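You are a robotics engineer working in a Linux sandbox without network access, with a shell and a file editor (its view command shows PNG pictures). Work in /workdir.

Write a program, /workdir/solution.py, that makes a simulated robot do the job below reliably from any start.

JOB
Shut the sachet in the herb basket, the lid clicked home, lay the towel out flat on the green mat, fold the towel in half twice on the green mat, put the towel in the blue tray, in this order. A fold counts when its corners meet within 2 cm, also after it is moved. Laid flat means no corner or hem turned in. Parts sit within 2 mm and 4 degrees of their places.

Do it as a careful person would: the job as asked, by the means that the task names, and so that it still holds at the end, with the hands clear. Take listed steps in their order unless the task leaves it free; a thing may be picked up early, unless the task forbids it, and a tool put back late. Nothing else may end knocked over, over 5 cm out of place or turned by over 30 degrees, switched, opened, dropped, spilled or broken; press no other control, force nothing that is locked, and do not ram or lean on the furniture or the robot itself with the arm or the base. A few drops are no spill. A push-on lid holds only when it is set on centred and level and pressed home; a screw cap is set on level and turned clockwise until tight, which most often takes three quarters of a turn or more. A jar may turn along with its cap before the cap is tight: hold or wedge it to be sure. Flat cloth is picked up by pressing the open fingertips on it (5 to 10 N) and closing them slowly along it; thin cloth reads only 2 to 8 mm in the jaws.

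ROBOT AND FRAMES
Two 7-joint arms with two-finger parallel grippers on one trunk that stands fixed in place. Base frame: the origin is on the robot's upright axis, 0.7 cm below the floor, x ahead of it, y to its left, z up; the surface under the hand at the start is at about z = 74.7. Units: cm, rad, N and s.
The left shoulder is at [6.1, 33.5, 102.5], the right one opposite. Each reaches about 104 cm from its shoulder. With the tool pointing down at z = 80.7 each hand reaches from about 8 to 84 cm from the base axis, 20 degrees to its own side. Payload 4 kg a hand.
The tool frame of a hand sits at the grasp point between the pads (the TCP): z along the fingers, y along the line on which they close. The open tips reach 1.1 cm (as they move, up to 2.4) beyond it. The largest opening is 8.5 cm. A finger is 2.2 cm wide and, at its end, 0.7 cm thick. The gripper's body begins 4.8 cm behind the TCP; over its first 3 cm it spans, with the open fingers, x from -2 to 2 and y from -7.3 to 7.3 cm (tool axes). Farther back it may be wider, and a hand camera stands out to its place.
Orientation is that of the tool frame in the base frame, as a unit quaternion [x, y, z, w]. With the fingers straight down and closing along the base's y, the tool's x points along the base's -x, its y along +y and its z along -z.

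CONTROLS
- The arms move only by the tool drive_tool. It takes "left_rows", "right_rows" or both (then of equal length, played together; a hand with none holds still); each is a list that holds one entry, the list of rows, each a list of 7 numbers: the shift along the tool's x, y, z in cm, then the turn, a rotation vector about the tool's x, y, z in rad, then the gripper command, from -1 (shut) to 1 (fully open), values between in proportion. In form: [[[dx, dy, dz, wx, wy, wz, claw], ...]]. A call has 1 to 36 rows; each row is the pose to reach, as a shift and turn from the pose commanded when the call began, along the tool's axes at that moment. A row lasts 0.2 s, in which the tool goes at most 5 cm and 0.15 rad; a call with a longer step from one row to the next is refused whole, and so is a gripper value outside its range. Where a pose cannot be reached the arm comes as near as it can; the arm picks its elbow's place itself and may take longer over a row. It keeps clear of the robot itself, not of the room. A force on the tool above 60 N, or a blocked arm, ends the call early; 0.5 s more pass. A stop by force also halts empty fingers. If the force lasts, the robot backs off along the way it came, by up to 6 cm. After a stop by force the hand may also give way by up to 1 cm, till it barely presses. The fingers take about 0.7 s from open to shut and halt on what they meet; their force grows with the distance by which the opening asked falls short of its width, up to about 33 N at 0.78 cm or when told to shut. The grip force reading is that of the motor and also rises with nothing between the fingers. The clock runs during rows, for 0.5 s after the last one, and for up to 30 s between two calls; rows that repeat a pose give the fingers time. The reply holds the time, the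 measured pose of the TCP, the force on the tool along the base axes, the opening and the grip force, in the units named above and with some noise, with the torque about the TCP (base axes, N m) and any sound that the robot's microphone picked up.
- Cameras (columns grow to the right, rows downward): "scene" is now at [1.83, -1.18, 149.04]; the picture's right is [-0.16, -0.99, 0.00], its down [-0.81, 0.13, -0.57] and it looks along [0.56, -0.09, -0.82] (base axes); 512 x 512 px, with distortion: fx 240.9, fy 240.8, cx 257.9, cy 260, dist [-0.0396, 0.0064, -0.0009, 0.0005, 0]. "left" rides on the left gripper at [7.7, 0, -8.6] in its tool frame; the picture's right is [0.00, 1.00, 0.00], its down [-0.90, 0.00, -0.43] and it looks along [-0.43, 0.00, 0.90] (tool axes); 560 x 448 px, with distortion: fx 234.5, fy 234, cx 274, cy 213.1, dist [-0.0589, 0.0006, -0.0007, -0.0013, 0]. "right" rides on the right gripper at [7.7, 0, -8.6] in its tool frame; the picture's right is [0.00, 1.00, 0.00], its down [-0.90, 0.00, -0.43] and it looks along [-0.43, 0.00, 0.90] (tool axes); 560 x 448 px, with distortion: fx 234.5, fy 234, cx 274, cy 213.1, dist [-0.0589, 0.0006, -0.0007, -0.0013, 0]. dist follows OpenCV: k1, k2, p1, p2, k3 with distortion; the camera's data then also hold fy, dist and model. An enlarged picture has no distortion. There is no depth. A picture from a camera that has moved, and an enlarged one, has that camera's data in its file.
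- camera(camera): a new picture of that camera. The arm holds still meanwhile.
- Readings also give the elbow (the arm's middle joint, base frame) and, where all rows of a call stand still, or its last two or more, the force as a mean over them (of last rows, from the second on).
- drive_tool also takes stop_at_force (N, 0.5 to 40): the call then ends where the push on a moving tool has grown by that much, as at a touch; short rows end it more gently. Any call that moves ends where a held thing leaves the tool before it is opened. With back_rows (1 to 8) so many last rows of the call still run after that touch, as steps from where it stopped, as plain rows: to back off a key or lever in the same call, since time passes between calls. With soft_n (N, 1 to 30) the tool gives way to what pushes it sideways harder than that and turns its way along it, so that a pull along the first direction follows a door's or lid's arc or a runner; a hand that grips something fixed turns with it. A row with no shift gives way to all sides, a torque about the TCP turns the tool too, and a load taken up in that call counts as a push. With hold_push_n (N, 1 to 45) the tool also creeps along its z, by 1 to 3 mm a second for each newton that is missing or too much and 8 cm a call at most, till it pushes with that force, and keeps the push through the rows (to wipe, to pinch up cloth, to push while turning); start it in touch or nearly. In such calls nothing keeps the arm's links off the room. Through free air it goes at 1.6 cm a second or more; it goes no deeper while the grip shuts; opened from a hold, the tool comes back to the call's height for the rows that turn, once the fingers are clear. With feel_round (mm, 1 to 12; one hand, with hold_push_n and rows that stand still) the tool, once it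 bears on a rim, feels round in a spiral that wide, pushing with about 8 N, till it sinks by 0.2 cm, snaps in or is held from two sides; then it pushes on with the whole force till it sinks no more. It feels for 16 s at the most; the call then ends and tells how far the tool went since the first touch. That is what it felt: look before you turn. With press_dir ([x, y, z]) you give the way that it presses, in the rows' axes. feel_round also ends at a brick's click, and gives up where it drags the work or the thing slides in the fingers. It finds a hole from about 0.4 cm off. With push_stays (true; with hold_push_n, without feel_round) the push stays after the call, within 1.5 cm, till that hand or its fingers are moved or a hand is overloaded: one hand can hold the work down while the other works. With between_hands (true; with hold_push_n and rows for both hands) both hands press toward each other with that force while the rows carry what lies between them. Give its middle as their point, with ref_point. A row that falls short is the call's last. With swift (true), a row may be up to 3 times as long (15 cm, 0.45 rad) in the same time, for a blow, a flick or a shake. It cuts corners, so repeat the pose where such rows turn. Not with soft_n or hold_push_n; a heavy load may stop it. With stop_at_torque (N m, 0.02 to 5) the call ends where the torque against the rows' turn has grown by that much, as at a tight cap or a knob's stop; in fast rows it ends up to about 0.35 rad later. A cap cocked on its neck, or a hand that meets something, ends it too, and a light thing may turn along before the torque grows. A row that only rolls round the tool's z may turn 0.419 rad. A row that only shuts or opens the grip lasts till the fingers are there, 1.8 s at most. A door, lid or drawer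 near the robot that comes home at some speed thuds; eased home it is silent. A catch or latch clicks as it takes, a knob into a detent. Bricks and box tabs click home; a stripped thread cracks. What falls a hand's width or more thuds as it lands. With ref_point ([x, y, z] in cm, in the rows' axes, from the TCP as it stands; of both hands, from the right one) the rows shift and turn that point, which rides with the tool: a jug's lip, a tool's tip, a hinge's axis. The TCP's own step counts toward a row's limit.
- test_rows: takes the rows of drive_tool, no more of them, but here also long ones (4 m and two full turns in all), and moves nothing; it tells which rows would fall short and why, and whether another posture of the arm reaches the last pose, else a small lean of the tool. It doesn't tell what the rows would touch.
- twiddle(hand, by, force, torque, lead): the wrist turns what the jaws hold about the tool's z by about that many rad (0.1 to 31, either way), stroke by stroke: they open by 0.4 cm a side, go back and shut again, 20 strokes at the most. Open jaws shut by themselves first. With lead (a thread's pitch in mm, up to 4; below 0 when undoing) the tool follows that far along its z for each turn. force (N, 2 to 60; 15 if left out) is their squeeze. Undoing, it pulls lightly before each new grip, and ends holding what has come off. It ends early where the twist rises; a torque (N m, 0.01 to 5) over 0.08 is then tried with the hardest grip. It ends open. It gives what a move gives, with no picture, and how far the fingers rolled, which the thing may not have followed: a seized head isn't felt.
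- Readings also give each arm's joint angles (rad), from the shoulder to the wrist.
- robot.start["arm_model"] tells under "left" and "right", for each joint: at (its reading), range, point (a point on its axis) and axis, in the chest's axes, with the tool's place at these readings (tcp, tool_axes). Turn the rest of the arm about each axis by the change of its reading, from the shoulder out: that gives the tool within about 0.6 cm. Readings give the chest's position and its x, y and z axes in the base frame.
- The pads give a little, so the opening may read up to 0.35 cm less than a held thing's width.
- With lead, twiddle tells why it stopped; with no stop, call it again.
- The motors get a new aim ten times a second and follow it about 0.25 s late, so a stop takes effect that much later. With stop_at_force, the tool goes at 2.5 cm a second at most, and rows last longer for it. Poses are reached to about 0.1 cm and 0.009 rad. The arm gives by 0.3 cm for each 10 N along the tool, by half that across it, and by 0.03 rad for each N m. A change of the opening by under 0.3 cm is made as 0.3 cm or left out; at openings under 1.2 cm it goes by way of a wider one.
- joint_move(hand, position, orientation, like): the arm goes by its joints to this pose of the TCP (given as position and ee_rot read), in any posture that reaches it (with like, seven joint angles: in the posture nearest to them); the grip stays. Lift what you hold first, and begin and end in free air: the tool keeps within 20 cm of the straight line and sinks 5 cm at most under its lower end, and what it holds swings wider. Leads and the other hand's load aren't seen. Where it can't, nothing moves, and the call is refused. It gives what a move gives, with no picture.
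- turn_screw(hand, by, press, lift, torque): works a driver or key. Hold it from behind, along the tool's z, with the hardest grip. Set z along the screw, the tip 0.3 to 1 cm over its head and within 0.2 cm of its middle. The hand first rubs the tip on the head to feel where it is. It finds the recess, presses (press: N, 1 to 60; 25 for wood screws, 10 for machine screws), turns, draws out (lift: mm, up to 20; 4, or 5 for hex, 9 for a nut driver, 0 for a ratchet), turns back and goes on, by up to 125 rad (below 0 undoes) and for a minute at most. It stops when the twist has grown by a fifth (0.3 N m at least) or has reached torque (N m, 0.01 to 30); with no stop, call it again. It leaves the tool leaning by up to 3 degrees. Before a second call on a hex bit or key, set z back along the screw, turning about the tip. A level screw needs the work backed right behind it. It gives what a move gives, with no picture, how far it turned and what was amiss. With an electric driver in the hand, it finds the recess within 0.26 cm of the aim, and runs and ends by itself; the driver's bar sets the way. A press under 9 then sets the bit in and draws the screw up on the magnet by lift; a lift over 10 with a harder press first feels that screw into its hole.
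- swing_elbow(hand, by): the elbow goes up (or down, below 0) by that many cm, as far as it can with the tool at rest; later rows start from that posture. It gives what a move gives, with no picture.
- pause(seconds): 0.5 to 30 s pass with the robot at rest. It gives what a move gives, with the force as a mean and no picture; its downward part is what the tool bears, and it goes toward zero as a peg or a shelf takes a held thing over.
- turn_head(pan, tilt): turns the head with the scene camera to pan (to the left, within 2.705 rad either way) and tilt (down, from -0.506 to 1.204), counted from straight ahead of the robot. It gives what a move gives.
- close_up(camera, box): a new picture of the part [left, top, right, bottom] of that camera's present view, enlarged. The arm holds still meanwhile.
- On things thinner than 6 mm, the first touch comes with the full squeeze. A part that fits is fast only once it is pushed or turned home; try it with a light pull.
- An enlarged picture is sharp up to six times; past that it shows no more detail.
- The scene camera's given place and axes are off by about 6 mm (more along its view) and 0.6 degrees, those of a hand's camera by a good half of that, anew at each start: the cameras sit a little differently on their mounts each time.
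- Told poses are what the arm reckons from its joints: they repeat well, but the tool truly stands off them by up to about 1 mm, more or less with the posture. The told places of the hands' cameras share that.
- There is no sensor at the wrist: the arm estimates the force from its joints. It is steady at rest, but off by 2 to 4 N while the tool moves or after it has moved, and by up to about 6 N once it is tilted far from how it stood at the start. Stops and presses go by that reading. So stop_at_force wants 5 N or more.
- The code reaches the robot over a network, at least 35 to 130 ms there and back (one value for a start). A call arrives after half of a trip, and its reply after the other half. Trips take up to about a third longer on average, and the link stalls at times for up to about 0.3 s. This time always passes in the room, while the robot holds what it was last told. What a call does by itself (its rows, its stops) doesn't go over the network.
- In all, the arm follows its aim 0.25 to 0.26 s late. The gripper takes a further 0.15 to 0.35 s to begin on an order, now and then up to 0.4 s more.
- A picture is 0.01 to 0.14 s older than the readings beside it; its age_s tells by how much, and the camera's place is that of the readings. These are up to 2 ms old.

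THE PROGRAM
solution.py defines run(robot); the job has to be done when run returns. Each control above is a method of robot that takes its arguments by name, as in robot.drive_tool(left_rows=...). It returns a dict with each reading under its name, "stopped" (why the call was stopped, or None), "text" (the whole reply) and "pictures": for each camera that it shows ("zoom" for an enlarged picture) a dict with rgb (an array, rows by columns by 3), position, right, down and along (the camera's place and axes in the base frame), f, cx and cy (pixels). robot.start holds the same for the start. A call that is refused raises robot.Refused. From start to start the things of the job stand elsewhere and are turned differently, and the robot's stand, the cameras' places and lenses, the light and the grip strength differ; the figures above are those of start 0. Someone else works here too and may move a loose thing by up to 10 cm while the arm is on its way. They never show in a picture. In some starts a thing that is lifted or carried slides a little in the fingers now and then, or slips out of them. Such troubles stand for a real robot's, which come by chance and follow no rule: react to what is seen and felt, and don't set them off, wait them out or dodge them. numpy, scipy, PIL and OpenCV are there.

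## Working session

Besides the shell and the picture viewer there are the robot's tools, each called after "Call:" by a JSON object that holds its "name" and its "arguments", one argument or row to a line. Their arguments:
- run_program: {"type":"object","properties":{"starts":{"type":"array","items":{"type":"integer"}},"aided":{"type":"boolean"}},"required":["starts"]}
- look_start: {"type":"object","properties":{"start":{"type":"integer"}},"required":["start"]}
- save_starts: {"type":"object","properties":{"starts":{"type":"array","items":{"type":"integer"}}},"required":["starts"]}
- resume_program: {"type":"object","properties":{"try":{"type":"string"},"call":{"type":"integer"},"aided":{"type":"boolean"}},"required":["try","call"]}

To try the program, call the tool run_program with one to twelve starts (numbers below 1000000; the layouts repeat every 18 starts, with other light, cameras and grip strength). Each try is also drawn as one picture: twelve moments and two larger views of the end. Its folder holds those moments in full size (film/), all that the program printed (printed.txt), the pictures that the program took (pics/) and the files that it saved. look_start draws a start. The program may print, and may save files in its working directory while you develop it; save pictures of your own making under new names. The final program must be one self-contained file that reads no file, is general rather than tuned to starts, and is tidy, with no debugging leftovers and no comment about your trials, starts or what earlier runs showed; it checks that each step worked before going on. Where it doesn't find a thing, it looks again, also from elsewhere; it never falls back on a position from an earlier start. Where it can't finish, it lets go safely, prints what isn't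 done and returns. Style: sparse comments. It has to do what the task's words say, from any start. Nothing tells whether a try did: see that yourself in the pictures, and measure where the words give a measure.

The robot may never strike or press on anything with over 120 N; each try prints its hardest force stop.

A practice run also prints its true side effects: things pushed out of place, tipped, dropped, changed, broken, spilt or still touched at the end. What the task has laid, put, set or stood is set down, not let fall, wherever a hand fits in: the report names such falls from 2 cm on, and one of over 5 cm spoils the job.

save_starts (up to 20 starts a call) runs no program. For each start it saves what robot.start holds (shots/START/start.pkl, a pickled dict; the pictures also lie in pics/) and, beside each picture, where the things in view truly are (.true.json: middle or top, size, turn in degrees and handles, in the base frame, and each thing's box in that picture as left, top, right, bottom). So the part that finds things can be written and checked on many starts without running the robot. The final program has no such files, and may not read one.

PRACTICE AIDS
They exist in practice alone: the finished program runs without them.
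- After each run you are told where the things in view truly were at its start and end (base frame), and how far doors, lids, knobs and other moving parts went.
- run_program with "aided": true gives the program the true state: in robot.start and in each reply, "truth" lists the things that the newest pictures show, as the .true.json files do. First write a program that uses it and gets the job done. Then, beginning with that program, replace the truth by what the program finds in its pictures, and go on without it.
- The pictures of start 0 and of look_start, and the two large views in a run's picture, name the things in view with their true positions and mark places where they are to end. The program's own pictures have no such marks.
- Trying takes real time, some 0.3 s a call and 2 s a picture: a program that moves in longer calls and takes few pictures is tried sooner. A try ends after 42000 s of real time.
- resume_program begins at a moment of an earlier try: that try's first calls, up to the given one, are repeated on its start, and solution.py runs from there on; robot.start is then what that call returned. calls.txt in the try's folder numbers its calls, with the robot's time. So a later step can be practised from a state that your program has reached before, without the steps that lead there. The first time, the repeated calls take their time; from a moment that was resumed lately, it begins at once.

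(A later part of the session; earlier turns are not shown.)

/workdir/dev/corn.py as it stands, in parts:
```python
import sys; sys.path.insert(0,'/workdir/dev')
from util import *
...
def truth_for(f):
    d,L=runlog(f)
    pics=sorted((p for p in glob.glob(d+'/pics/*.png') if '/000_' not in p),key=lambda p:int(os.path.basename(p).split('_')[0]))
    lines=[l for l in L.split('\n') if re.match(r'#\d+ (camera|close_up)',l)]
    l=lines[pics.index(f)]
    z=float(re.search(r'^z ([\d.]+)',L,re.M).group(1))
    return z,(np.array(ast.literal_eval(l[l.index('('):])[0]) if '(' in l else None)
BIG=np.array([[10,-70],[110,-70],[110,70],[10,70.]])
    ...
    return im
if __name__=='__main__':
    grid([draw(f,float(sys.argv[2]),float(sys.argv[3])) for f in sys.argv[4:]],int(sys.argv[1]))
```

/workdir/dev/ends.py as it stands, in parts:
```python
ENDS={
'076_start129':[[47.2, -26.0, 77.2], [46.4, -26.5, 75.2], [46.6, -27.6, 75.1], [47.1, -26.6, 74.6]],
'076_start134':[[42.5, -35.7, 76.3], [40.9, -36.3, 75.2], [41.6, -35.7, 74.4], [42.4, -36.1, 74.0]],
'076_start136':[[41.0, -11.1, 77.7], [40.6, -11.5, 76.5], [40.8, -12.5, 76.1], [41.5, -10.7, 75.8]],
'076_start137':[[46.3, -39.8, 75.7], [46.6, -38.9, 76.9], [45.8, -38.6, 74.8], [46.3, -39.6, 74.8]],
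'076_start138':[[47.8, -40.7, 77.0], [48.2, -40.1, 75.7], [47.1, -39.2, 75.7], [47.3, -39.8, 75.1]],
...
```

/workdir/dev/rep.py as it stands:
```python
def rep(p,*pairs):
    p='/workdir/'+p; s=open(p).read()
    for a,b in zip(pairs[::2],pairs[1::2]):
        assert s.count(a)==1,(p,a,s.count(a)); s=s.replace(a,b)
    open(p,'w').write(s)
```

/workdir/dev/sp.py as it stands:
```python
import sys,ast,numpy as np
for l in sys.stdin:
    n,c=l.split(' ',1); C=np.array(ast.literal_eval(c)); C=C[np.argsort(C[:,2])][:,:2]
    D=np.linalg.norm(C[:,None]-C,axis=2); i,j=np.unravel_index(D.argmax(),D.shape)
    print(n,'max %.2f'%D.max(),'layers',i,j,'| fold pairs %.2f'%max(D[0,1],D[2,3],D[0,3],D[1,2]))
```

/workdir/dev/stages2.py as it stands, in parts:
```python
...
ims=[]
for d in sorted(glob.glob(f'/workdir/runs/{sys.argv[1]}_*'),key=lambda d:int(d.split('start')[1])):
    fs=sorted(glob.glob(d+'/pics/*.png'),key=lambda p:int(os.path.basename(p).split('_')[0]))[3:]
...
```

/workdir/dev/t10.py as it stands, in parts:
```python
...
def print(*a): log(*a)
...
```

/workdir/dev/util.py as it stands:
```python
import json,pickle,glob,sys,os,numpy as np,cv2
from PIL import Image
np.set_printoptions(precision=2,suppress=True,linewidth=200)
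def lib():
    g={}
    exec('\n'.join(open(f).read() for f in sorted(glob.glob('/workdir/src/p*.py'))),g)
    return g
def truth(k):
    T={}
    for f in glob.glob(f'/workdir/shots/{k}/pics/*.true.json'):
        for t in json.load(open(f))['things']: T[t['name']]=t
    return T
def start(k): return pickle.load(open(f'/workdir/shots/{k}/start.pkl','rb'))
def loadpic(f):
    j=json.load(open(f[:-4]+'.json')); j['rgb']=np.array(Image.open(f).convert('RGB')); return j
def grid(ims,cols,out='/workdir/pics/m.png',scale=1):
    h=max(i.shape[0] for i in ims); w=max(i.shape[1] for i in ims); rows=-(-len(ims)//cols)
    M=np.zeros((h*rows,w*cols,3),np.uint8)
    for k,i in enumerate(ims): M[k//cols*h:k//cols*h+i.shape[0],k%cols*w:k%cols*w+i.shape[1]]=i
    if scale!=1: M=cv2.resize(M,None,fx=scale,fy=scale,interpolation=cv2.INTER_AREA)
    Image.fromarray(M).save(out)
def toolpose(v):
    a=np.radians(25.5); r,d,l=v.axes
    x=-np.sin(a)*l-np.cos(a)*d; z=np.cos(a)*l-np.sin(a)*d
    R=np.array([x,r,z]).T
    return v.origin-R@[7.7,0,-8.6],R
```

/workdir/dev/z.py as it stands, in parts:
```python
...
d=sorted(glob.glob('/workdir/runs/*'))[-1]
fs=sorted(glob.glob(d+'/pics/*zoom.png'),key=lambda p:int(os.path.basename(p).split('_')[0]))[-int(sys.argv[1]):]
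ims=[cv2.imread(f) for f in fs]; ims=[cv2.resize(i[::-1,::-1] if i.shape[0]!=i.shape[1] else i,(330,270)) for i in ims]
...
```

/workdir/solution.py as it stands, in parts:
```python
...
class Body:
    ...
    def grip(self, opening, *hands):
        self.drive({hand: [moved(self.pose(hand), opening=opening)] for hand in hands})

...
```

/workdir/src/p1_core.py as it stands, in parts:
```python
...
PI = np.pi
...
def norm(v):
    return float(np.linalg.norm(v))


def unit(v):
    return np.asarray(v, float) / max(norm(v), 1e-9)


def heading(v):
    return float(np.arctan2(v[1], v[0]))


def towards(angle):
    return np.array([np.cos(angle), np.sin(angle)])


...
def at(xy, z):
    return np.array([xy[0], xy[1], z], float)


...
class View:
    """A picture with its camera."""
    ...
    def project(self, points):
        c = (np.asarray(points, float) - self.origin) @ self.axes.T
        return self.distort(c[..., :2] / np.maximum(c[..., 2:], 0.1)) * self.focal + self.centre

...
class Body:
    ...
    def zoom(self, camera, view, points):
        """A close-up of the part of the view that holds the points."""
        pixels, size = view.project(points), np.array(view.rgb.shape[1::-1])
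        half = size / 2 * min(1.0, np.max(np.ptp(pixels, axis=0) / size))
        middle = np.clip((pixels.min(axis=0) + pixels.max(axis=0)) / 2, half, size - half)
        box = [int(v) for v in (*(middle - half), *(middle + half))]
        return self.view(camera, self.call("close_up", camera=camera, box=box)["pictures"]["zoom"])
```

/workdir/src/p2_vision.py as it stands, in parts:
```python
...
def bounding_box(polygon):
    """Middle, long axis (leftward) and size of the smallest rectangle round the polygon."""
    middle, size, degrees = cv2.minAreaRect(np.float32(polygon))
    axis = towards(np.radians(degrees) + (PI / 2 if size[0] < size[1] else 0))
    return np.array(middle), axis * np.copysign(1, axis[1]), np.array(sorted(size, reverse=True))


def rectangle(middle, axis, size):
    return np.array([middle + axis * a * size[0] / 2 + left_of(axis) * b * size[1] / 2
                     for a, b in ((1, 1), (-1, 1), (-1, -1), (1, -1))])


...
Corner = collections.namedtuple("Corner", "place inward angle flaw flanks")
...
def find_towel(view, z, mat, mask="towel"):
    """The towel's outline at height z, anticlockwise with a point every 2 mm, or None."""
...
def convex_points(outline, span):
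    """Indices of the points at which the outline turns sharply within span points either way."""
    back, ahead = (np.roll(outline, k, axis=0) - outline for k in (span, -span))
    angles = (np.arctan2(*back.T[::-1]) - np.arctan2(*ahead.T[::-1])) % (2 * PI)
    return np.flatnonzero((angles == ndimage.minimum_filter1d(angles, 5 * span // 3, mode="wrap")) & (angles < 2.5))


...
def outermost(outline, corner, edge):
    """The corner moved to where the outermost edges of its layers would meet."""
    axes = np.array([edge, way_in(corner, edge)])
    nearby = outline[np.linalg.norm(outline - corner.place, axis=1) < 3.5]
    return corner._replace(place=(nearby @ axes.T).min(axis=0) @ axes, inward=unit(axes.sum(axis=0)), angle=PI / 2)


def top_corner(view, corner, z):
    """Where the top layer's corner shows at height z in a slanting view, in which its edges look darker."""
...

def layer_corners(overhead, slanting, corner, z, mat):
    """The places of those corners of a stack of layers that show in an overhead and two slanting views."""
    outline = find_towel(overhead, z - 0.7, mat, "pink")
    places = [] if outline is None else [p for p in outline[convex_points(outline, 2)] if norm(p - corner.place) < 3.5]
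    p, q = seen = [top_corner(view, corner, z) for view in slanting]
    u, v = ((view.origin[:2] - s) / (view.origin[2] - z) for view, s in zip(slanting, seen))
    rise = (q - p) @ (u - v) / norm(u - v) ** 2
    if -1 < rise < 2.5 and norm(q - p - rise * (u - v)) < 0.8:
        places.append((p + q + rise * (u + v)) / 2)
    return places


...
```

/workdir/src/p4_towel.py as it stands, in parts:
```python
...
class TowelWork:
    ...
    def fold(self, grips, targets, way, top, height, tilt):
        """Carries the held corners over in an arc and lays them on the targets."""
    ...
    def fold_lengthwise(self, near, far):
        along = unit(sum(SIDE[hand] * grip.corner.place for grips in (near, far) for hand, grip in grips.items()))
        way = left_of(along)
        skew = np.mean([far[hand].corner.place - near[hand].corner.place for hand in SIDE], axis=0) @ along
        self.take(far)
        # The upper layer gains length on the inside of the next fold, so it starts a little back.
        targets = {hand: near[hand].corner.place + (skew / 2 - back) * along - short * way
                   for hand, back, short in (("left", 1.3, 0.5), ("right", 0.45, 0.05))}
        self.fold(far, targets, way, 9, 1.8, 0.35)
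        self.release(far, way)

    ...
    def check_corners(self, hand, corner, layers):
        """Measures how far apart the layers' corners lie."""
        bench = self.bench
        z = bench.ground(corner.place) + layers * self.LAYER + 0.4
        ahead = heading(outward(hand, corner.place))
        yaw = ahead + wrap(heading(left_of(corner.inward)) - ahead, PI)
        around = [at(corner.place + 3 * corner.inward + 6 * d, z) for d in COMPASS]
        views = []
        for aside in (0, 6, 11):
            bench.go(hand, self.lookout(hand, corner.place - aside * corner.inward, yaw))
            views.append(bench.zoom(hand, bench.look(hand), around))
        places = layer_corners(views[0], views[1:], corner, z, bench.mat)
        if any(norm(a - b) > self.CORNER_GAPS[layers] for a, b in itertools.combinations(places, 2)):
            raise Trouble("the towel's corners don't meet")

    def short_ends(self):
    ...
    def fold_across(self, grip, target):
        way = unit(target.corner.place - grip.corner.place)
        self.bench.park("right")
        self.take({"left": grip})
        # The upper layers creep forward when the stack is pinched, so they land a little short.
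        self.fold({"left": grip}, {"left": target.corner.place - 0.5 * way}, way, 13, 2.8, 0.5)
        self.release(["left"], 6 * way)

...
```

```bash
cd /workdir; sed -n '/^def find_towel/,/^$/p;/^def convex_points/,/^$/p' src/p2_vision.py; grep -n '"pink"\|"towel"' src/p2_vision.py | head -3; cat > dev/slant.py <<'E'
import sys; sys.path.insert(0,'/workdir/dev')
from corn import *
from ends import ENDS
def pics(d): return sorted((p for p in glob.glob(d+'/pics/*zoom.png')),key=lambda p:int(os.path.basename(p).split('_')[0]))
cases=[]
for r,C in ENDS.items():
    fs=pics('/workdir/runs/'+r); C=np.array(C); z=C[:,2].min()-0.7
    o=find_towel(View(loadpic(fs[-4])),z+2,BIG); place,a,b,_=sorted(rectangle(*bounding_box(o)),key=lambda p:norm(p-C.mean(0)[:2]))
    cases.append((r,[View(loadpic(f)) for f in fs[-3:]],Corner(place,unit(unit(a-place)+unit(b-place)),PI/2,0,None),z+2.6,C))
for f in sorted(glob.glob('/workdir/runs/073*/note*.pkl')):
    n=pickle.load(open(f,'rb'))
    if len(n['C'])<4 or len(n['views'])<3: continue
    V=[View.__new__(View) for _ in n['views']]
    for v,d in zip(V,n['views']): v.__dict__=d
    cases.append((f.split('/')[-2]+f[-6:-4],V,Corner(n['place'],n['inward'],PI/2,0,None),n['z'],n['C']))
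span=lambda P:max([0]+[norm(a[:2]-b[:2]) for a in P for b in P])
if __name__=='__main__':
    rows=[]
    for r,V,c,z,C in cases:
        P=layer_corners(V[0],V[1:],c,z,BIG); o=[]
        for views,drop in ((V[1:2],1.3),(V[2:],1.3),(V[2:],1.0),(V[2:],1.6)):
            Q=list(P)
            for v in views:
                ol=find_towel(v,z-drop,BIG,'pink')
                if ol is not None: Q+=[p for p in ol[convex_points(ol,2)] if norm(p-c.place)<3.5]
            o.append(span(Q))
        rows.append((r,span(C),span(P),*o))
    A=np.array([r[1:] for r in rows]); print(len(A),'bias',(A[:,1:]-A[:,:1]).mean(0),'sd',(A[:,1:]-A[:,:1]).std(0))
    for r in sorted(rows,key=lambda r:-r[1]):
        if max(r[1:])>1.75: print(r[0].ljust(16),np.array(r[1:]))
E
python3 dev/slant.py
```

```text
def find_towel(view, z, mat, mask="towel"):
    """The towel's outline at height z, anticlockwise with a point every 2 mm, or None."""
    for pixels in blobs(colours(view.rgb)[mask] | glare_on(view, z, mat), 3)[:6]:
        outline = view.on_plane(pixels, z)
        if area(outline) > 10 and depth_in(mat, np.median(outline, axis=0)) > -3:
            outline = outline[::int(np.sign(cv2.contourArea(np.float32(outline), True)))]
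            outline = ndimage.gaussian_filter1d(outline, 1, axis=0, mode="wrap")
            run = np.cumsum(np.linalg.norm(outline - np.roll(outline, 1, axis=0), axis=1))
            return np.stack([np.interp(np.arange(0, run[-1], 0.2), run, v, period=run[-1]) for v in outline.T], -1)
    return None

def convex_points(outline, span):
    """Indices of the points at which the outline turns sharply within span points either way."""
    back, ahead = (np.roll(outline, k, axis=0) - outline for k in (span, -span))
    angles = (np.arctan2(*back.T[::-1]) - np.arctan2(*ahead.T[::-1])) % (2 * PI)
    return np.flatnonzero((angles == ndimage.minimum_filter1d(angles, 5 * span // 3, mode="wrap")) & (angles < 2.5))

37:        "pink": pink,
38:        "towel": pink & (lit > 0),
169:def find_towel(view, z, mat, mask="towel"):
62 bias [-0.32 -0.21 -0.1  -0.01 -0.15] sd [0.4  0.36 0.48 0.49 0.4 ]
073_start95e4    [2.84 2.94 2.94 3.15 3.3  2.94]
073_start95e3    [2.83 2.76 2.92 3.07 3.19 2.95]
078_start1046    [2.31 0.05 0.4  0.48 0.56 0.45]
082_start31013   [2.18 2.05 2.07 2.07 2.26 2.17]
078_start40326   [1.94 1.15 1.87 1.9  1.9  1.89]
076_start136     [1.93 1.23 1.23 2.17 2.21 2.31]
082_start540016  [1.81 1.02 1.59 1.59 1.42 1.62]
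073_start97e3    [1.77 1.61 1.71 1.88 2.1  1.72]
078_start611111  [1.77 1.36 1.36 1.47 1.45 1.68]
073_start95e7    [1.7  1.79 1.79 1.8  2.08 1.79]
073_start91e4    [1.66 1.63 1.71 1.84 2.05 1.63]
073_start91e3    [1.44 1.51 1.6  1.83 2.   1.65]
082_start3002    [1.43 1.37 1.37 3.42 3.31 1.37]
076_start142     [1.34 1.37 1.76 1.57 1.64 1.51]
073_start90e3    [1.3  1.26 1.41 1.69 1.88 1.48]
076_start137     [1.3  1.04 1.32 1.73 1.92 1.53]
078_start250011  [1.24 1.15 1.15 1.15 1.7  1.88]
078_start5008    [0.98 1.01 1.19 1.59 1.23 1.79]
```

```bash
cd /workdir; cat > /tmp/c.py <<'E'
import sys; sys.path.insert(0,'/workdir/dev')
exec(open('/workdir/dev/slant.py').read().replace("len(n['C'])<4 or ","").split("if __name__")[0])
rng=np.random.default_rng(1); rows=[]
for r,V,c0,z0,C in cases:
  for k in range(3):
    c=c0._replace(place=c0.place+rng.normal(0,0.15,2)); z=z0+rng.normal(0,0.08); ground=z-len(C)*0.45-0.4
    P=layer_corners(V[0],V[1:],c,z,BIG); ol=find_towel(V[0],z-0.7,BIG,'pink'); top=P[len([p for p in ol[convex_points(ol,2)] if norm(p-c.place)<3.5]):]
    def sil(v,h):
        ol=find_towel(v,h,BIG,'pink'); return [] if ol is None else [p for p in ol[convex_points(ol,2)] if norm(p-c.place)<3.5]
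    S=[sil(v,ground+0.65) for v in V]
    rows.append((r,len(C),span(C),span(P),span(top+S[0]+S[1]+S[2]),span(P+S[1]+S[2]),span(top+S[0]+S[1])))
for n,thr in ((2,2.0),(4,1.8),(4,1.9)):
    A=np.array([r[2:] for r in rows if r[1]==n]); print(n,thr,len(A),'bias',(A[:,1:]-A[:,:1]).mean(0),'sd',(A[:,1:]-A[:,:1]).std(0))
    for lo,hi in ((0,1.6),(1.6,1.9),(1.9,9)):
        B=A[(A[:,0]>=lo)&(A[:,0]<hi)]; print('   true',lo,hi,len(B),'rejected',(B[:,1:]>thr).sum(0))
for r in rows:
    if '31013' in r[0]: print(np.array(r[2:]))
E
python3 /tmp/c.py
```

```text
2 2.0 84 bias [-0.04  0.21  0.21  0.12] sd [0.36 0.37 0.37 0.35]
   true 0 1.6 42 rejected [0 0 0 0]
   true 1.6 1.9 24 rejected [11 20 20 18]
   true 1.9 9 18 rejected [18 18 18 18]
4 1.8 186 bias [-0.33 -0.12 -0.11 -0.23] sd [0.4  0.44 0.41 0.39]
   true 0 1.6 126 rejected [0 6 5 2]
   true 1.6 1.9 42 rejected [1 5 3 3]
   true 1.9 9 18 rejected [ 9 14 15 11]
4 1.9 186 bias [-0.33 -0.12 -0.11 -0.23] sd [0.4  0.44 0.41 0.39]
   true 0 1.6 126 rejected [0 3 2 1]
   true 1.6 1.9 42 rejected [0 3 1 1]
   true 1.9 9 18 rejected [ 9 14 15 11]
[2.18 2.19 2.25 2.2  2.24]
[2.18 2.15 2.26 2.21 2.25]
[2.18 2.01 0.27 2.01 0.13]
```

```bash
cd /workdir; cp -r src dev/src_v5; PYTHONPATH=dev python3 - <<'E'
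from rep import rep
rep('src/p2_vision.py','''def layer_corners(overhead, slanting, corner, z, mat):
    """The places of those corners of a stack of layers that show in an overhead and two slanting views."""
    outline = find_towel(overhead, z - 0.7, mat, "pink")
    places = [] if outline is None else [p for p in outline[convex_points(outline, 2)] if norm(p - corner.place) < 3.5]
''','''def outer_corners(view, corner, z, mat):
    """Those corners of a stack's layers that stand out in its outline, taken to lie at height z."""
    outline = find_towel(view, z, mat, "pink")
    return [] if outline is None else [p for p in outline[convex_points(outline, 2)] if norm(p - corner.place) < 3.5]


def layer_corners(overhead, slanting, corner, z, mat):
    """The places of those corners of a stack of layers that show from above."""
    places = outer_corners(overhead, corner, z - 0.7, mat)
''')
rep('src/p4_towel.py','''        places = layer_corners(views[0], views[1:], corner, z, bench.mat)
''','''        places = layer_corners(views[0], views[1:], corner, z, bench.mat)
        if layers > 2:
            places += [p for view in views[1:] for p in outer_corners(view, corner, z - 1.55, bench.mat)]
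''','("right", 0.45, 0.05)','("right", 0.45, -0.3)',
'''        # The upper layers creep forward when the stack is pinched, so they land a little short.
        self.fold({"left": grip}, {"left": target.corner.place - 0.5 * way}, way, 13, 2.8, 0.5)
''','''        # The upper layers creep outward when the stack is carried, so they land a little short.
        self.fold({"left": grip}, {"left": target.corner.place - 0.6 * way + 0.25 * grip.edge}, way, 13, 2.8, 0.5)
''')
E
cat src/p*.py > solution.py; cp solution.py dev/final_v6.py; python3 dev/lint.py; awk 'length>125' solution.py; diff dev/final_v5.py solution.py | grep -c '^[<>]'; python3 -c "print([s%18 for s in (2000,2015,2002,2016,2005,2007,2008,2014,2010,2001,2003,2013)])"
```

```text
19
[2, 17, 4, 0, 7, 9, 10, 16, 12, 3, 5, 15]
```

Call:
{"name": "run_program", "arguments": {
  "starts": [2000,2015,2002,2016,2005,2007,2008,2014,2010,2001,2003,2013]
}}

```text
start 2000: the program ran to its end; ended at 410 s after 234 calls; force stops 0; side effects: none; picture: runs/083_start2000/film.png
truly, at the start (base frame, cm): herb sachet middle [55.7, -39.2, 76.2], turned -91.0 degrees; basket lid middle [55.6, -31.4, 75.9], turned -91.0 degrees; towel middle [41.4, 19.9, 76.3], its own corners [[53.0, 18.3, 74.6], [46.6, 11.0, 74.5], [43.9, 13.1, 77.0], [40.5, 34.1, 74.5]], 27% lying open; green mat top [61.2, -12.0, 74.2], turned -91.0 degrees; return tray top [42.7, -38.6, 74.6], turned -91.0 degrees; blue tray middle [42.7, -38.6, 75.9], turned -91.0 degrees; herb basket middle [55.7, -46.6, 76.8], turned -91.0 degrees
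truly, at the end (base frame, cm): basket lid middle [55.9, -46.8, 79.5], turned -86.0 degrees; towel middle [39.0, -36.1, 75.7], its own corners [[47.6, -42.9, 77.3], [49.2, -42.7, 75.7], [48.5, -43.0, 75.3], [47.9, -42.6, 74.9]], 26% lying open; green mat top [61.2, -12.0, 74.2], turned -91.0 degrees; return tray top [42.7, -38.7, 74.6], turned -91.0 degrees; blue tray middle [42.7, -38.7, 75.9], turned -91.0 degrees; herb basket middle [55.9, -46.8, 76.8], turned -91.0 degrees

start 2015: the program ran to its end; ended at 414 s after 231 calls; force stops 0; side effects: none; picture: runs/083_start2015/film.png
truly, at the start (base frame, cm): herb sachet middle [58.0, -36.5, 76.8], turned -94.0 degrees; basket lid middle [58.3, -28.7, 76.6], turned -94.0 degrees; towel middle [49.4, 24.0, 77.0], its own corners [[59.6, 21.3, 75.1], [54.1, 15.3, 75.1], [52.5, 17.2, 78.3], [48.8, 38.1, 75.1]], 27% lying open; green mat top [65.0, -9.7, 74.8], turned -94.0 degrees; return tray top [45.0, -35.3, 75.2], turned -94.0 degrees; blue tray middle [45.0, -35.3, 76.6], turned -94.0 degrees
truly, at the end (base frame, cm): basket lid middle [57.7, -44.1, 80.2], turned -93.0 degrees; towel middle [41.1, -32.7, 76.4], its own corners [[50.1, -40.5, 76.0], [49.7, -39.8, 75.5], [49.7, -39.3, 77.4], [50.9, -39.9, 76.0]], 26% lying open; green mat top [65.0, -9.7, 74.8], turned -94.0 degrees; return tray top [45.0, -35.3, 75.2], turned -94.0 degrees; blue tray middle [45.0, -35.3, 76.6], turned -94.0 degrees; herb basket middle [57.7, -44.1, 77.4], turned -91.0 degrees
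the towel isn't in the fingers; trying again

start 2002: the program ran to its end; ended at 455 s after 246 calls; force stops 0; side effects: none; picture: runs/083_start2002/film.png
truly, at the start (base frame, cm): herb sachet middle [60.4, -33.5, 76.4], turned -103.0 degrees; basket lid middle [62.0, -25.9, 76.2], turned -103.0 degrees; towel middle [59.0, 21.9, 76.7], its own corners [[70.1, 23.7, 76.7], [65.3, 14.4, 74.7], [65.2, 15.7, 75.3], [53.0, 33.9, 74.7]], 25% lying open; green mat top [71.5, -8.1, 74.4], turned -103.0 degrees; return tray top [47.8, -30.3, 74.8], turned -103.0 degrees; blue tray middle [47.8, -30.3, 76.2], turned -103.0 degrees; herb basket middle [58.9, -40.8, 77.0], turned -103.0 degrees
truly, at the end (base frame, cm): basket lid middle [59.7, -41.1, 79.8], turned -103.0 degrees; towel middle [44.5, -27.5, 76.0], its own corners [[53.3, -35.4, 76.1], [52.6, -35.4, 77.1], [51.7, -35.8, 75.1], [53.1, -35.5, 75.5]], 26% lying open; green mat top [71.5, -8.1, 74.4], turned -103.0 degrees; return tray top [47.8, -30.3, 74.8], turned -103.0 degrees; blue tray middle [47.8, -30.3, 76.2], turned -103.0 degrees; herb basket middle [59.7, -41.1, 77.0], turned -102.0 degrees; knurled nut middle [50.7, -78.8, 83.5], turned -103.0 degrees; pump head middle [49.7, -82.9, 81.2], turned -103.0 degrees
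the towel isn't in the fingers; trying again

start 2016: the program ran to its end; ended at 880 s after 464 calls; force stops 0; side effects: none; picture: runs/083_start2016/film.png
truly, at the start (base frame, cm): herb sachet middle [60.9, -36.9, 76.2], turned -93.0 degrees; basket lid middle [61.1, -29.1, 76.0], turned -93.0 degrees; towel middle [52.4, 12.3, 76.6], its own corners [[62.6, 17.8, 77.2], [58.8, 6.2, 74.5], [58.5, 8.3, 75.1], [40.7, 23.3, 74.5]], 26% lying open; green mat top [67.2, -9.8, 74.2], turned -93.0 degrees; return tray top [48.0, -36.0, 74.6], turned -93.0 degrees; blue tray middle [48.0, -36.0, 76.0], turned -93.0 degrees; herb basket middle [60.8, -44.3, 76.8], turned -93.0 degrees
truly, at the end (base frame, cm): basket lid middle [60.9, -44.6, 79.6], turned -92.0 degrees; towel middle [45.2, -34.1, 75.9], its own corners [[53.6, -40.9, 74.9], [55.0, -40.2, 75.0], [54.9, -40.5, 75.7], [54.7, -40.9, 76.5]], 26% lying open; green mat top [67.2, -9.8, 74.2], turned -93.0 degrees; return tray top [48.0, -36.0, 74.6], turned -93.0 degrees; blue tray middle [48.0, -36.0, 76.0], turned -93.0 degrees; herb basket middle [60.9, -44.6, 76.8], turned -92.0 degrees
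the towel's corners don't meet; trying again

start 2005: the program ran to its end; ended at 408 s after 218 calls; force stops 0; side effects: none; picture: runs/083_start2005/film.png
truly, at the start (base frame, cm): herb sachet middle [67.3, -38.3, 76.9], turned -97.0 degrees; basket lid middle [68.0, -30.5, 76.7], turned -97.0 degrees; towel middle [52.1, 21.5, 77.1], its own corners [[63.2, 23.1, 75.2], [58.0, 14.1, 75.2], [57.4, 16.6, 79.8], [47.1, 34.4, 75.2]], 26% lying open; green mat top [67.0, -8.7, 74.9], turned -85.0 degrees; return tray top [54.4, -36.5, 75.3], turned -97.0 degrees
truly, at the end (base frame, cm): basket lid middle [67.5, -46.0, 80.3], turned -96.0 degrees; towel middle [52.1, -34.4, 76.5], its own corners [[61.0, -41.6, 77.7], [61.1, -42.1, 76.4], [61.1, -42.2, 75.8], [59.9, -42.4, 75.6]], 26% lying open; green mat top [67.0, -8.7, 74.9], turned -85.0 degrees; return tray top [54.4, -36.5, 75.3], turned -97.0 degrees; blue tray middle [54.4, -36.5, 76.7], turned -97.0 degrees; herb basket middle [67.5, -46.0, 77.5], turned -95.0 degrees

start 2007: the program ran to its end; ended at 384 s after 225 calls; force stops 0; side effects: none; picture: runs/083_start2007/film.png
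truly, at the start (base frame, cm): herb sachet middle [56.3, -37.8, 75.3], turned -93.0 degrees; basket lid middle [56.5, -30.0, 75.0], turned -93.0 degrees; towel middle [41.2, 14.7, 75.5], its own corners [[52.4, 13.2, 73.6], [46.4, 6.3, 73.6], [44.7, 8.3, 75.8], [40.6, 27.6, 73.6]], 26% lying open; green mat top [62.9, -10.9, 73.3], turned -93.0 degrees; return tray top [43.3, -36.7, 73.7], turned -93.0 degrees; blue tray middle [43.3, -36.7, 75.0], turned -93.0 degrees; herb basket middle [56.0, -45.2, 75.9], turned -93.0 degrees
truly, at the end (base frame, cm): basket lid middle [56.3, -45.3, 78.6], turned -93.0 degrees; towel middle [39.7, -34.4, 74.9], its own corners [[48.6, -41.8, 76.2], [49.1, -41.8, 74.8], [48.4, -41.5, 74.3], [47.8, -41.0, 73.9]], 26% lying open; green mat top [62.9, -10.9, 73.3], turned -93.0 degrees; return tray top [43.3, -36.7, 73.7], turned -93.0 degrees; blue tray middle [43.3, -36.7, 75.0], turned -93.0 degrees; herb basket middle [56.3, -45.3, 75.9], turned -93.0 degrees
the sachet isn't in the fingers; trying again

start 2008: the program ran to its end; ended at 841 s after 459 calls; force stops 0; side effects: none; picture: runs/083_start2008/film.png
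truly, at the start (base frame, cm): herb sachet middle [68.1, -17.1, 77.0], turned -79.0 degrees; basket lid middle [66.4, -9.5, 76.7], turned -79.0 degrees; towel middle [49.7, 31.7, 77.2], its own corners [[61.1, 35.8, 75.3], [57.0, 25.4, 75.3], [54.9, 27.5, 77.0], [44.2, 45.5, 75.2]], 26% lying open; green mat top [67.7, 10.6, 75.0], turned -79.0 degrees; return tray top [55.3, -19.4, 75.4], turned -79.0 degrees; knurled nut middle [78.2, -62.3, 84.1], turned -79.0 degrees; pump head middle [79.0, -66.5, 81.8], turned -79.0 degrees; knurled nut middle [80.3, -68.8, 84.1], turned -79.0 degrees
truly, at the end (base frame, cm): basket lid middle [70.1, -24.2, 80.3], turned -78.0 degrees; towel middle [52.0, -15.5, 76.5], its own corners [[41.3, -10.8, 76.4], [41.6, -10.3, 75.6], [42.0, -10.7, 77.6], [40.7, -11.6, 76.3]], 26% lying open; green mat top [67.7, 10.6, 75.0], turned -79.0 degrees; return tray top [55.3, -19.4, 75.4], turned -79.0 degrees
the towel's corners don't meet; trying again
the towel's corners don't meet; trying again

start 2014: the program ran to its end; ended at 3073 s after 1675 calls; force stops 0; side effects: none; picture: runs/083_start2014/film.png
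truly, at the start (base frame, cm): herb sachet middle [72.4, -42.7, 75.3], turned -99.0 degrees; basket lid middle [73.4, -34.9, 75.0], turned -99.0 degrees; towel middle [41.6, 22.2, 75.5], its own corners [[52.9, 23.0, 74.1], [48.4, 14.9, 73.6], [45.6, 15.9, 75.2], [39.1, 34.5, 73.9]], 26% lying open; green mat top [68.4, -7.0, 73.3], turned -81.0 degrees; return tray top [59.6, -40.4, 73.7], turned -99.0 degrees; blue tray middle [59.6, -40.4, 75.0], turned -99.0 degrees
truly, at the end (base frame, cm): basket lid middle [71.8, -50.1, 78.6], turned -99.0 degrees; towel middle [46.8, -0.1, 74.4], its own corners [[40.1, -9.8, 74.7], [39.5, -8.6, 75.8], [39.2, -9.6, 73.6], [39.2, -9.2, 74.4]], 26% lying open; green mat top [68.4, -7.0, 73.3], turned -81.0 degrees; return tray top [59.6, -40.4, 73.7], turned -99.0 degrees; blue tray middle [59.6, -40.4, 75.0], turned -99.0 degrees
the towel's corners don't meet; trying again
the towel's corners don't meet; trying again
the towel's corners don't meet; trying again
the towel isn't in the fingers; trying again
the towel's corners don't meet; trying again
the towel's corners don't meet; trying again
the towel's corners don't meet; trying again
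the towel's corners don't meet; trying again
the towel's corners don't meet; trying again
the towel's corners don't meet; trying again
the towel's corners don't meet; trying again
the towel's corners don't meet; trying again
the towel isn't in the fingers; trying again
the towel's corners don't meet; trying again
the towel's corners don't meet; trying again
the towel's corners don't meet; trying again
the towel's corners don't meet; trying again
Not done (the towel's corners don't meet): fold the towel and put it in the tray

start 2010: the program ran to its end; ended at 400 s after 226 calls; force stops 0; side effects: none; picture: runs/083_start2010/film.png
truly, at the start (base frame, cm): herb sachet middle [56.0, -35.4, 76.5], turned -88.0 degrees; basket lid middle [55.5, -27.6, 76.3], turned -88.0 degrees; towel middle [43.5, 17.4, 76.7], its own corners [[55.0, 16.8, 74.8], [48.9, 9.2, 74.8], [47.0, 11.0, 76.9], [42.7, 30.1, 74.8]], 27% lying open; green mat top [60.1, -7.9, 74.5], turned -88.0 degrees; return tray top [43.0, -35.5, 74.9], turned -88.0 degrees; blue tray middle [43.0, -35.5, 76.3], turned -88.0 degrees; herb basket middle [56.5, -42.7, 77.1], turned -88.0 degrees
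truly, at the end (base frame, cm): basket lid middle [56.8, -42.9, 79.9], turned -88.0 degrees; towel middle [40.7, -31.8, 76.1], its own corners [[31.1, -25.9, 77.8], [29.8, -26.3, 76.2], [31.0, -26.0, 75.8], [30.6, -25.7, 75.2]], 26% lying open; green mat top [60.1, -7.9, 74.5], turned -88.0 degrees; return tray top [43.0, -35.5, 74.9], turned -88.0 degrees; blue tray middle [43.0, -35.5, 76.3], turned -88.0 degrees; herb basket middle [56.8, -42.9, 77.1], turned -88.0 degrees

start 2001: the program ran to its end; ended at 412 s after 246 calls; force stops 0; side effects: none; picture: runs/083_start2001/film.png
truly, at the start (base frame, cm): herb sachet middle [73.7, -31.0, 75.7], turned -76.0 degrees; basket lid middle [71.6, -23.4, 75.5], turned -76.0 degrees; towel middle [51.8, 21.3, 75.9], its own corners [[63.2, 22.2, 74.0], [58.4, 14.2, 74.0], [55.8, 15.3, 75.7], [49.5, 33.3, 74.0]], 27% lying open; green mat top [71.9, -3.3, 73.7], turned -76.0 degrees; return tray top [61.0, -33.8, 74.1], turned -76.0 degrees
truly, at the end (base frame, cm): basket lid middle [76.0, -38.0, 79.1], turned -77.0 degrees; towel middle [57.8, -30.7, 75.3], its own corners [[47.9, -26.0, 77.0], [46.2, -26.5, 75.3], [47.1, -26.6, 74.9], [47.2, -26.8, 74.4]], 26% lying open; green mat top [71.9, -3.3, 73.7], turned -76.0 degrees; return tray top [61.0, -33.8, 74.1], turned -76.0 degrees; blue tray middle [61.0, -33.8, 75.5], turned -76.0 degrees

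start 2003: the program ran to its end; ended at 358 s after 202 calls; force stops 0; side effects: none; picture: runs/083_start2003/film.png
truly, at the start (base frame, cm): herb sachet middle [65.0, -36.1, 75.2], turned -7.0 degrees; basket lid middle [57.3, -35.3, 75.0], turned -7.0 degrees; towel middle [41.6, 4.1, 75.5], its own corners [[51.3, 8.1, 74.2], [48.9, -1.1, 73.5], [48.0, 0.7, 76.3], [35.2, 16.4, 73.9]], 24% lying open; green mat top [70.6, -17.7, 73.2], turned -76.0 degrees; return tray top [63.2, -48.9, 73.6], turned -7.0 degrees; blue tray middle [63.2, -48.9, 75.0], turned -7.0 degrees; herb basket middle [72.4, -36.8, 75.8], turned -7.0 degrees
truly, at the end (base frame, cm): basket lid middle [72.8, -36.8, 78.6], turned -7.0 degrees; towel middle [59.1, -51.3, 74.9], its own corners [[50.7, -59.7, 74.1], [50.7, -58.3, 73.9], [51.1, -59.0, 75.9], [50.9, -59.7, 74.8]], 26% lying open; green mat top [70.6, -17.7, 73.2], turned -76.0 degrees; return tray top [63.2, -48.9, 73.6], turned -7.0 degrees; blue tray middle [63.2, -48.9, 75.0], turned -7.0 degrees

start 2013: the program ran to its end; ended at 428 s after 229 calls; force stops 0; side effects: none; picture: runs/083_start2013/film.png
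truly, at the start (base frame, cm): herb sachet middle [35.4, -50.6, 75.9], turned 122.0 degrees; basket lid middle [39.7, -57.1, 75.6], turned 122.0 degrees; towel middle [50.2, 9.6, 76.0], its own corners [[61.2, 8.2, 74.2], [55.7, 1.6, 74.2], [52.6, 2.2, 75.4], [49.3, 23.2, 74.2]], 27% lying open; green mat top [62.4, -17.6, 73.9], turned -92.0 degrees; return tray top [46.6, -44.0, 74.3], turned 122.0 degrees; blue tray middle [46.6, -44.0, 75.6], turned 122.0 degrees; herb basket middle [31.3, -44.4, 76.5], turned 122.0 degrees
truly, at the end (base frame, cm): basket lid middle [31.4, -44.5, 79.2], turned 122.0 degrees; towel middle [50.2, -44.1, 75.5], its own corners [[38.6, -43.7, 76.3], [38.2, -43.3, 75.1], [38.7, -43.8, 74.8], [39.5, -43.1, 74.6]], 26% lying open; green mat top [62.4, -17.6, 73.9], turned -92.0 degrees; return tray top [46.6, -44.0, 74.3], turned 122.0 degrees; herb basket middle [31.4, -44.5, 76.5], turned 122.0 degrees; blue tray middle [46.6, -44.0, 75.6], turned 122.0 degrees
```

```bash
cd /workdir; cat > /tmp/e83.txt <<'E'
2000 [[47.6, -42.9, 77.3], [49.2, -42.7, 75.7], [48.5, -43.0, 75.3], [47.9, -42.6, 74.9]]
2015 [[50.1, -40.5, 76.0], [49.7, -39.8, 75.5], [49.7, -39.3, 77.4], [50.9, -39.9, 76.0]]
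2002 [[53.3, -35.4, 76.1], [52.6, -35.4, 77.1], [51.7, -35.8, 75.1], [53.1, -35.5, 75.5]]
2016 [[53.6, -40.9, 74.9], [55.0, -40.2, 75.0], [54.9, -40.5, 75.7], [54.7, -40.9, 76.5]]
2005 [[61.0, -41.6, 77.7], [61.1, -42.1, 76.4], [61.1, -42.2, 75.8], [59.9, -42.4, 75.6]]
2007 [[48.6, -41.8, 76.2], [49.1, -41.8, 74.8], [48.4, -41.5, 74.3], [47.8, -41.0, 73.9]]
2008 [[41.3, -10.8, 76.4], [41.6, -10.3, 75.6], [42.0, -10.7, 77.6], [40.7, -11.6, 76.3]]
2010 [[31.1, -25.9, 77.8], [29.8, -26.3, 76.2], [31.0, -26.0, 75.8], [30.6, -25.7, 75.2]]
2001 [[47.9, -26.0, 77.0], [46.2, -26.5, 75.3], [47.1, -26.6, 74.9], [47.2, -26.8, 74.4]]
2003 [[50.7, -59.7, 74.1], [50.7, -58.3, 73.9], [51.1, -59.0, 75.9], [50.9, -59.7, 74.8]]
2013 [[38.6, -43.7, 76.3], [38.2, -43.3, 75.1], [38.7, -43.8, 74.8], [39.5, -43.1, 74.6]]
E
python3 dev/sp.py < /tmp/e83.txt | cut -c1-14 | tr '\n' ' '; sed -E "s/^([0-9]+) (.*)/ENDS['083_start\1']=\2/" /tmp/e83.txt >> dev/ends.py; echo
cat > dev/checks.py <<'E'
import sys; sys.path.insert(0,'/workdir/dev')
from corn import *
span=lambda P:max([0]+[norm(a[:2]-b[:2]) for a in P for b in P])
def checks(d,z0):
    fs=sorted(glob.glob(d+'/pics/*.png'),key=lambda p:int(os.path.basename(p).split('_')[0]))
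    for i in range(10,len(fs)-5):
        if all('zoom' in fs[i+j] and 'scene' not in fs[i+j-1] and fs[i+j-1][-8:]==fs[i][-8:] for j in (1,3,5)):
            s=[b for a,b in zip(fs[:i],fs[1:i]) if 'scene' in a and 'zoom' in b][-1]
            box=bounding_box(find_towel(View(loadpic(s)),z0+1.2,BIG)); layers=2 if box[2][0]>30 else 4; tray=s==fs[i-1]
            V=[View(loadpic(fs[i+j])) for j in (1,3,5)]; inward=unit(V[0].origin[:2]-V[2].origin[:2])
            o=find_towel(V[0],z0+0.45,BIG); c=outermost(o,Corner(o[np.argmin(o@inward)],inward,PI/2,0,None),towards(heading(inward)+PI/4))
            yield os.path.basename(fs[i])[:-4]+' '+str(layers)+'T'*tray,V,c,z0+0.4*tray+layers*0.45+0.4,layers
if __name__=='__main__':
    ims=[]
    for name,V,c,z,layers in checks('/workdir/runs/'+sys.argv[1],float(sys.argv[2])):
        O=outer_corners(V[0],c,z-0.7,BIG); P=layer_corners(V[0],V[1:],c,z,BIG); S=[outer_corners(v,c,z-1.55,BIG) if layers>2 else [] for v in V[1:]]
        print(name,'%.1f %.1f %.1f %.1f;'%(span(O),span(P),span(P+S[0]),span(P+S[0]+S[1])),end=' ')
        if span(P+S[0]+S[1])>1.8+0.1*(layers==2):
            for k in (0,2):
                v=V[k]; im=v.rgb.copy(); px=lambda p,h:tuple(v.project(at(p,h)).astype(int).tolist())
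                for p in (O if k==0 else S[1]): cv2.circle(im,px(p,z-(0.7 if k==0 else 1.55)),5,(255,255,0),2)
                for p in P[len(O):]: cv2.circle(im,px(p if k==0 else top_corner(v,c,z),z),5,(0,255,255),2)
                x,y=np.clip(px(c.place+c.inward,z),110,[450,338]); im=cv2.resize(im[y-110:y+110,x-110:x+110],(170,170)); cv2.putText(im,name,(2,12),0,0.4,(255,255,255),1); ims.append(im)
    grid(ims,8)
E
python3 dev/checks.py 083_start2014 73.3
```

```text
2000 max 1.61  2015 max 1.34  2002 max 1.65  2016 max 1.57  2005 max 1.36  2007 max 1.53  2008 max 1.58  2010 max 1.36  2001 max 1.77  2003 max 1.41  2013 max 1.32  
195_left 2 0.0 2.0 2.0 2.0; 211_left 2 0.0 2.0 2.0 2.0; 220_right 2 0.0 1.5 1.5 1.5; 254_right 4 2.9 2.9 3.7 3.7; 278_right 4 3.0 3.0 4.1 4.1; 483_left 2 1.6 1.6 1.6 1.6; 492_right 2 1.2 1.4 1.4 1.4; 525_right 4 1.0 1.2 3.1 3.1; 549_right 4 1.1 1.3 3.3 3.3; 658_left 2 0.0 1.6 1.6 1.6; 667_right 2 0.0 0.6 0.6 0.6; 698_right 4 0.0 0.3 0.4 3.3; 722_right 4 0.0 0.3 0.4 3.2; 831_left 2 0.0 1.5 1.5 1.5; 840_right 2 0.0 0.3 0.3 0.3; 870_right 4 0.6 0.6 1.5 3.2; 894_right 4 0.0 0.0 1.5 3.2; 1030_left 2 1.3 1.3 1.3 1.3; 1039_right 2 0.0 0.4 0.4 0.4; 1070_right 4 1.0 1.0 1.2 3.3; 1094_right 4 1.1 1.1 1.2 3.3; 1229_left 2 1.9 1.9 1.9 1.9; 1238_right 2 0.7 0.8 0.8 0.8; 1269_right 4 0.0 0.9 2.9 3.4; 1293_right 4 0.0 0.8 0.8 3.2; 1465_left 2 2.0 2.0 2.0 2.0; 1474_right 2 0.0 0.4 0.4 0.4; 1504_right 4 0.0 1.5 1.5 1.8; 1526_right 4T 0.8 1.2 1.2 1.3; 1644_left 2 0.0 0.6 0.6 0.6; 1653_right 2 0.0 0.6 0.6 0.6; 1683_right 4 0.0 0.9 0.9 3.4; 1707_right 4 0.0 1.1 1.1 3.5; 
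```

View /workdir/pics/m.png

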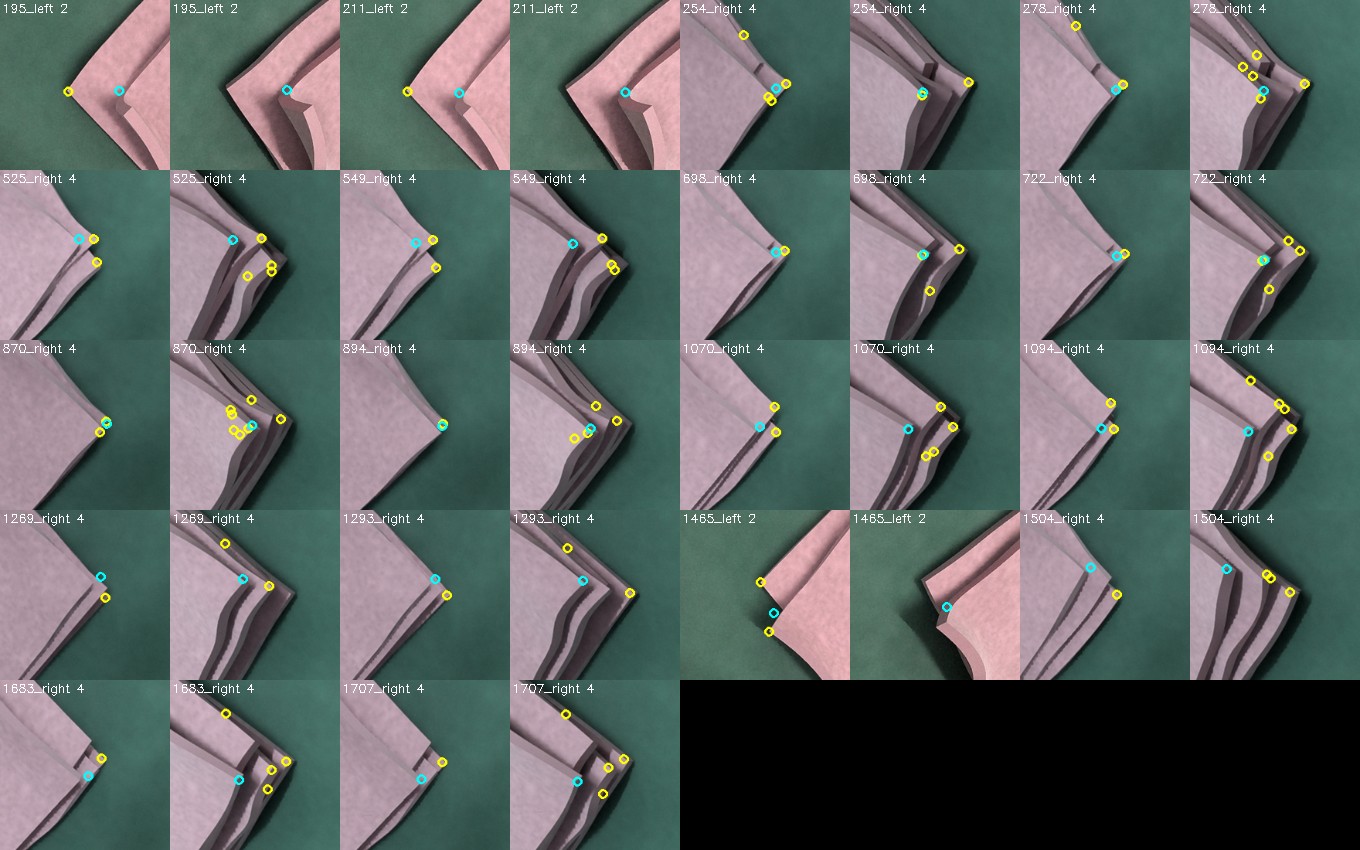

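```bash
cd /workdir; sed -n '/^def colours/,/^def find_mat/p' src/p2_vision.py | head -50; grep -n '"pink"' src/*.py; python3 - <<'E'
import sys; sys.path.insert(0,'/workdir/dev')
from util import *
for f in ('083_start2014/pics/877_zoom','083_start2014/pics/1690_zoom'):
    d,n=f.rsplit('/',1); n=int(n.split('_')[0])
    f=min(glob.glob('/workdir/runs/'+d+'/*zoom.png'),key=lambda p:abs(int(os.path.basename(p).split('_')[0])-n))
    r,g,b=np.log(cv2.medianBlur(loadpic(f)['rgb'],3)+6.0).transpose(2,0,1)
    h,e=np.histogram(r-g,np.arange(-0.8,0.4,0.08)); print(dict(zip(e.round(2).tolist(),(h//100).tolist())))
E
```

```text
def colours(rgb):
    """A mask for each thing's colour; the mat serves as the white balance."""
    red, blue = tints(rgb)
    mat = (red < -0.08) & (blue + red / 2 < -0.15) & (abs(blue - red - 0.05) < 0.25)
    light = np.median(rgb[..., 1])
    if mat.mean() > 0.05:
        light = np.median(rgb[..., 1][mat])
        red = red - np.clip(np.median(red[mat]) + 0.27, -0.12, 0.12)
        blue = blue - np.clip(np.median(blue[mat]) + 0.19, -0.12, 0.12)
    cool, green = blue - red, -blue - red / 2
    pink = (red > 0.12) & (blue > -0.11 - 0.15 * red)
    lit = cv2.morphologyEx(np.uint8(pink & (rgb[..., 0] > 0.9 * light)), cv2.MORPH_CLOSE, disc(21))
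    return {
        "mat": (abs(cool - 0.05) < 0.22) & (green > 0.18),
        "tray": (cool > 0.24) & (green < 0.13),
        "pink": pink,
        "towel": pink & (lit > 0),
        "olive": (cool < -0.17) & (green > 0.22),
        "teal": (cool > 0.25) & (green > 0.13),
        "greenish": (cool > -0.1) & (green > 0.1) & (red < -0.1),
        "grey": (cool < 0.2) & (green < 0.19) & (red < 0.25),
        "not blue": cool < 0.07,
    }


def part_masks(name, masks):
    """Several masks for a part, as glare or its background may spoil one."""
    return {"sachet": [masks["olive"]], "lid": [masks["teal"], masks["greenish"]],
            "basket": [masks["grey"], masks["grey"] & masks["not blue"], masks["not blue"]]}[name]


def blobs(mask, speck=3):
    """Outer contours in pixels, the largest first."""
    mask = cv2.morphologyEx(cv2.medianBlur(np.uint8(mask), 3), cv2.MORPH_OPEN, disc(speck))
    contours, _ = cv2.findContours(mask, cv2.RETR_LIST, cv2.CHAIN_APPROX_NONE)
    outer = [c for c in contours if cv2.contourArea(c, True) < -20]
    return [c[:, 0].astype(float) for c in sorted(outer, key=cv2.contourArea, reverse=True)]


def area(polygon):
    return cv2.contourArea(np.float32(polygon))


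def depth_in(polygon, p):
    return cv2.pointPolygonTest(np.float32(polygon), (float(p[0]), float(p[1])), True)


def bounding_box(polygon):
    """Middle, long axis (leftward) and size of the smallest rectangle round the polygon."""
    middle, size, degrees = cv2.minAreaRect(np.float32(polygon))
src/p2_vision.py:37:        "pink": pink,
src/p2_vision.py:241:    outline = find_towel(view, z, mat, "pink")
{-0.8: 0, -0.72: 0, -0.64: 0, -0.56: 37, -0.48: 1401, -0.4: 63, -0.32: 2, -0.24: 1, -0.16: 2, -0.08: 4, -0.0: 92, 0.08: 826, 0.16: 52, 0.24: 4, 0.32: 0}
{-0.8: 0, -0.72: 0, -0.64: 0, -0.56: 28, -0.48: 1471, -0.4: 57, -0.32: 2, -0.24: 1, -0.16: 3, -0.08: 4, -0.0: 79, 0.08: 780, 0.16: 59, 0.24: 3, 0.32: 0}
```

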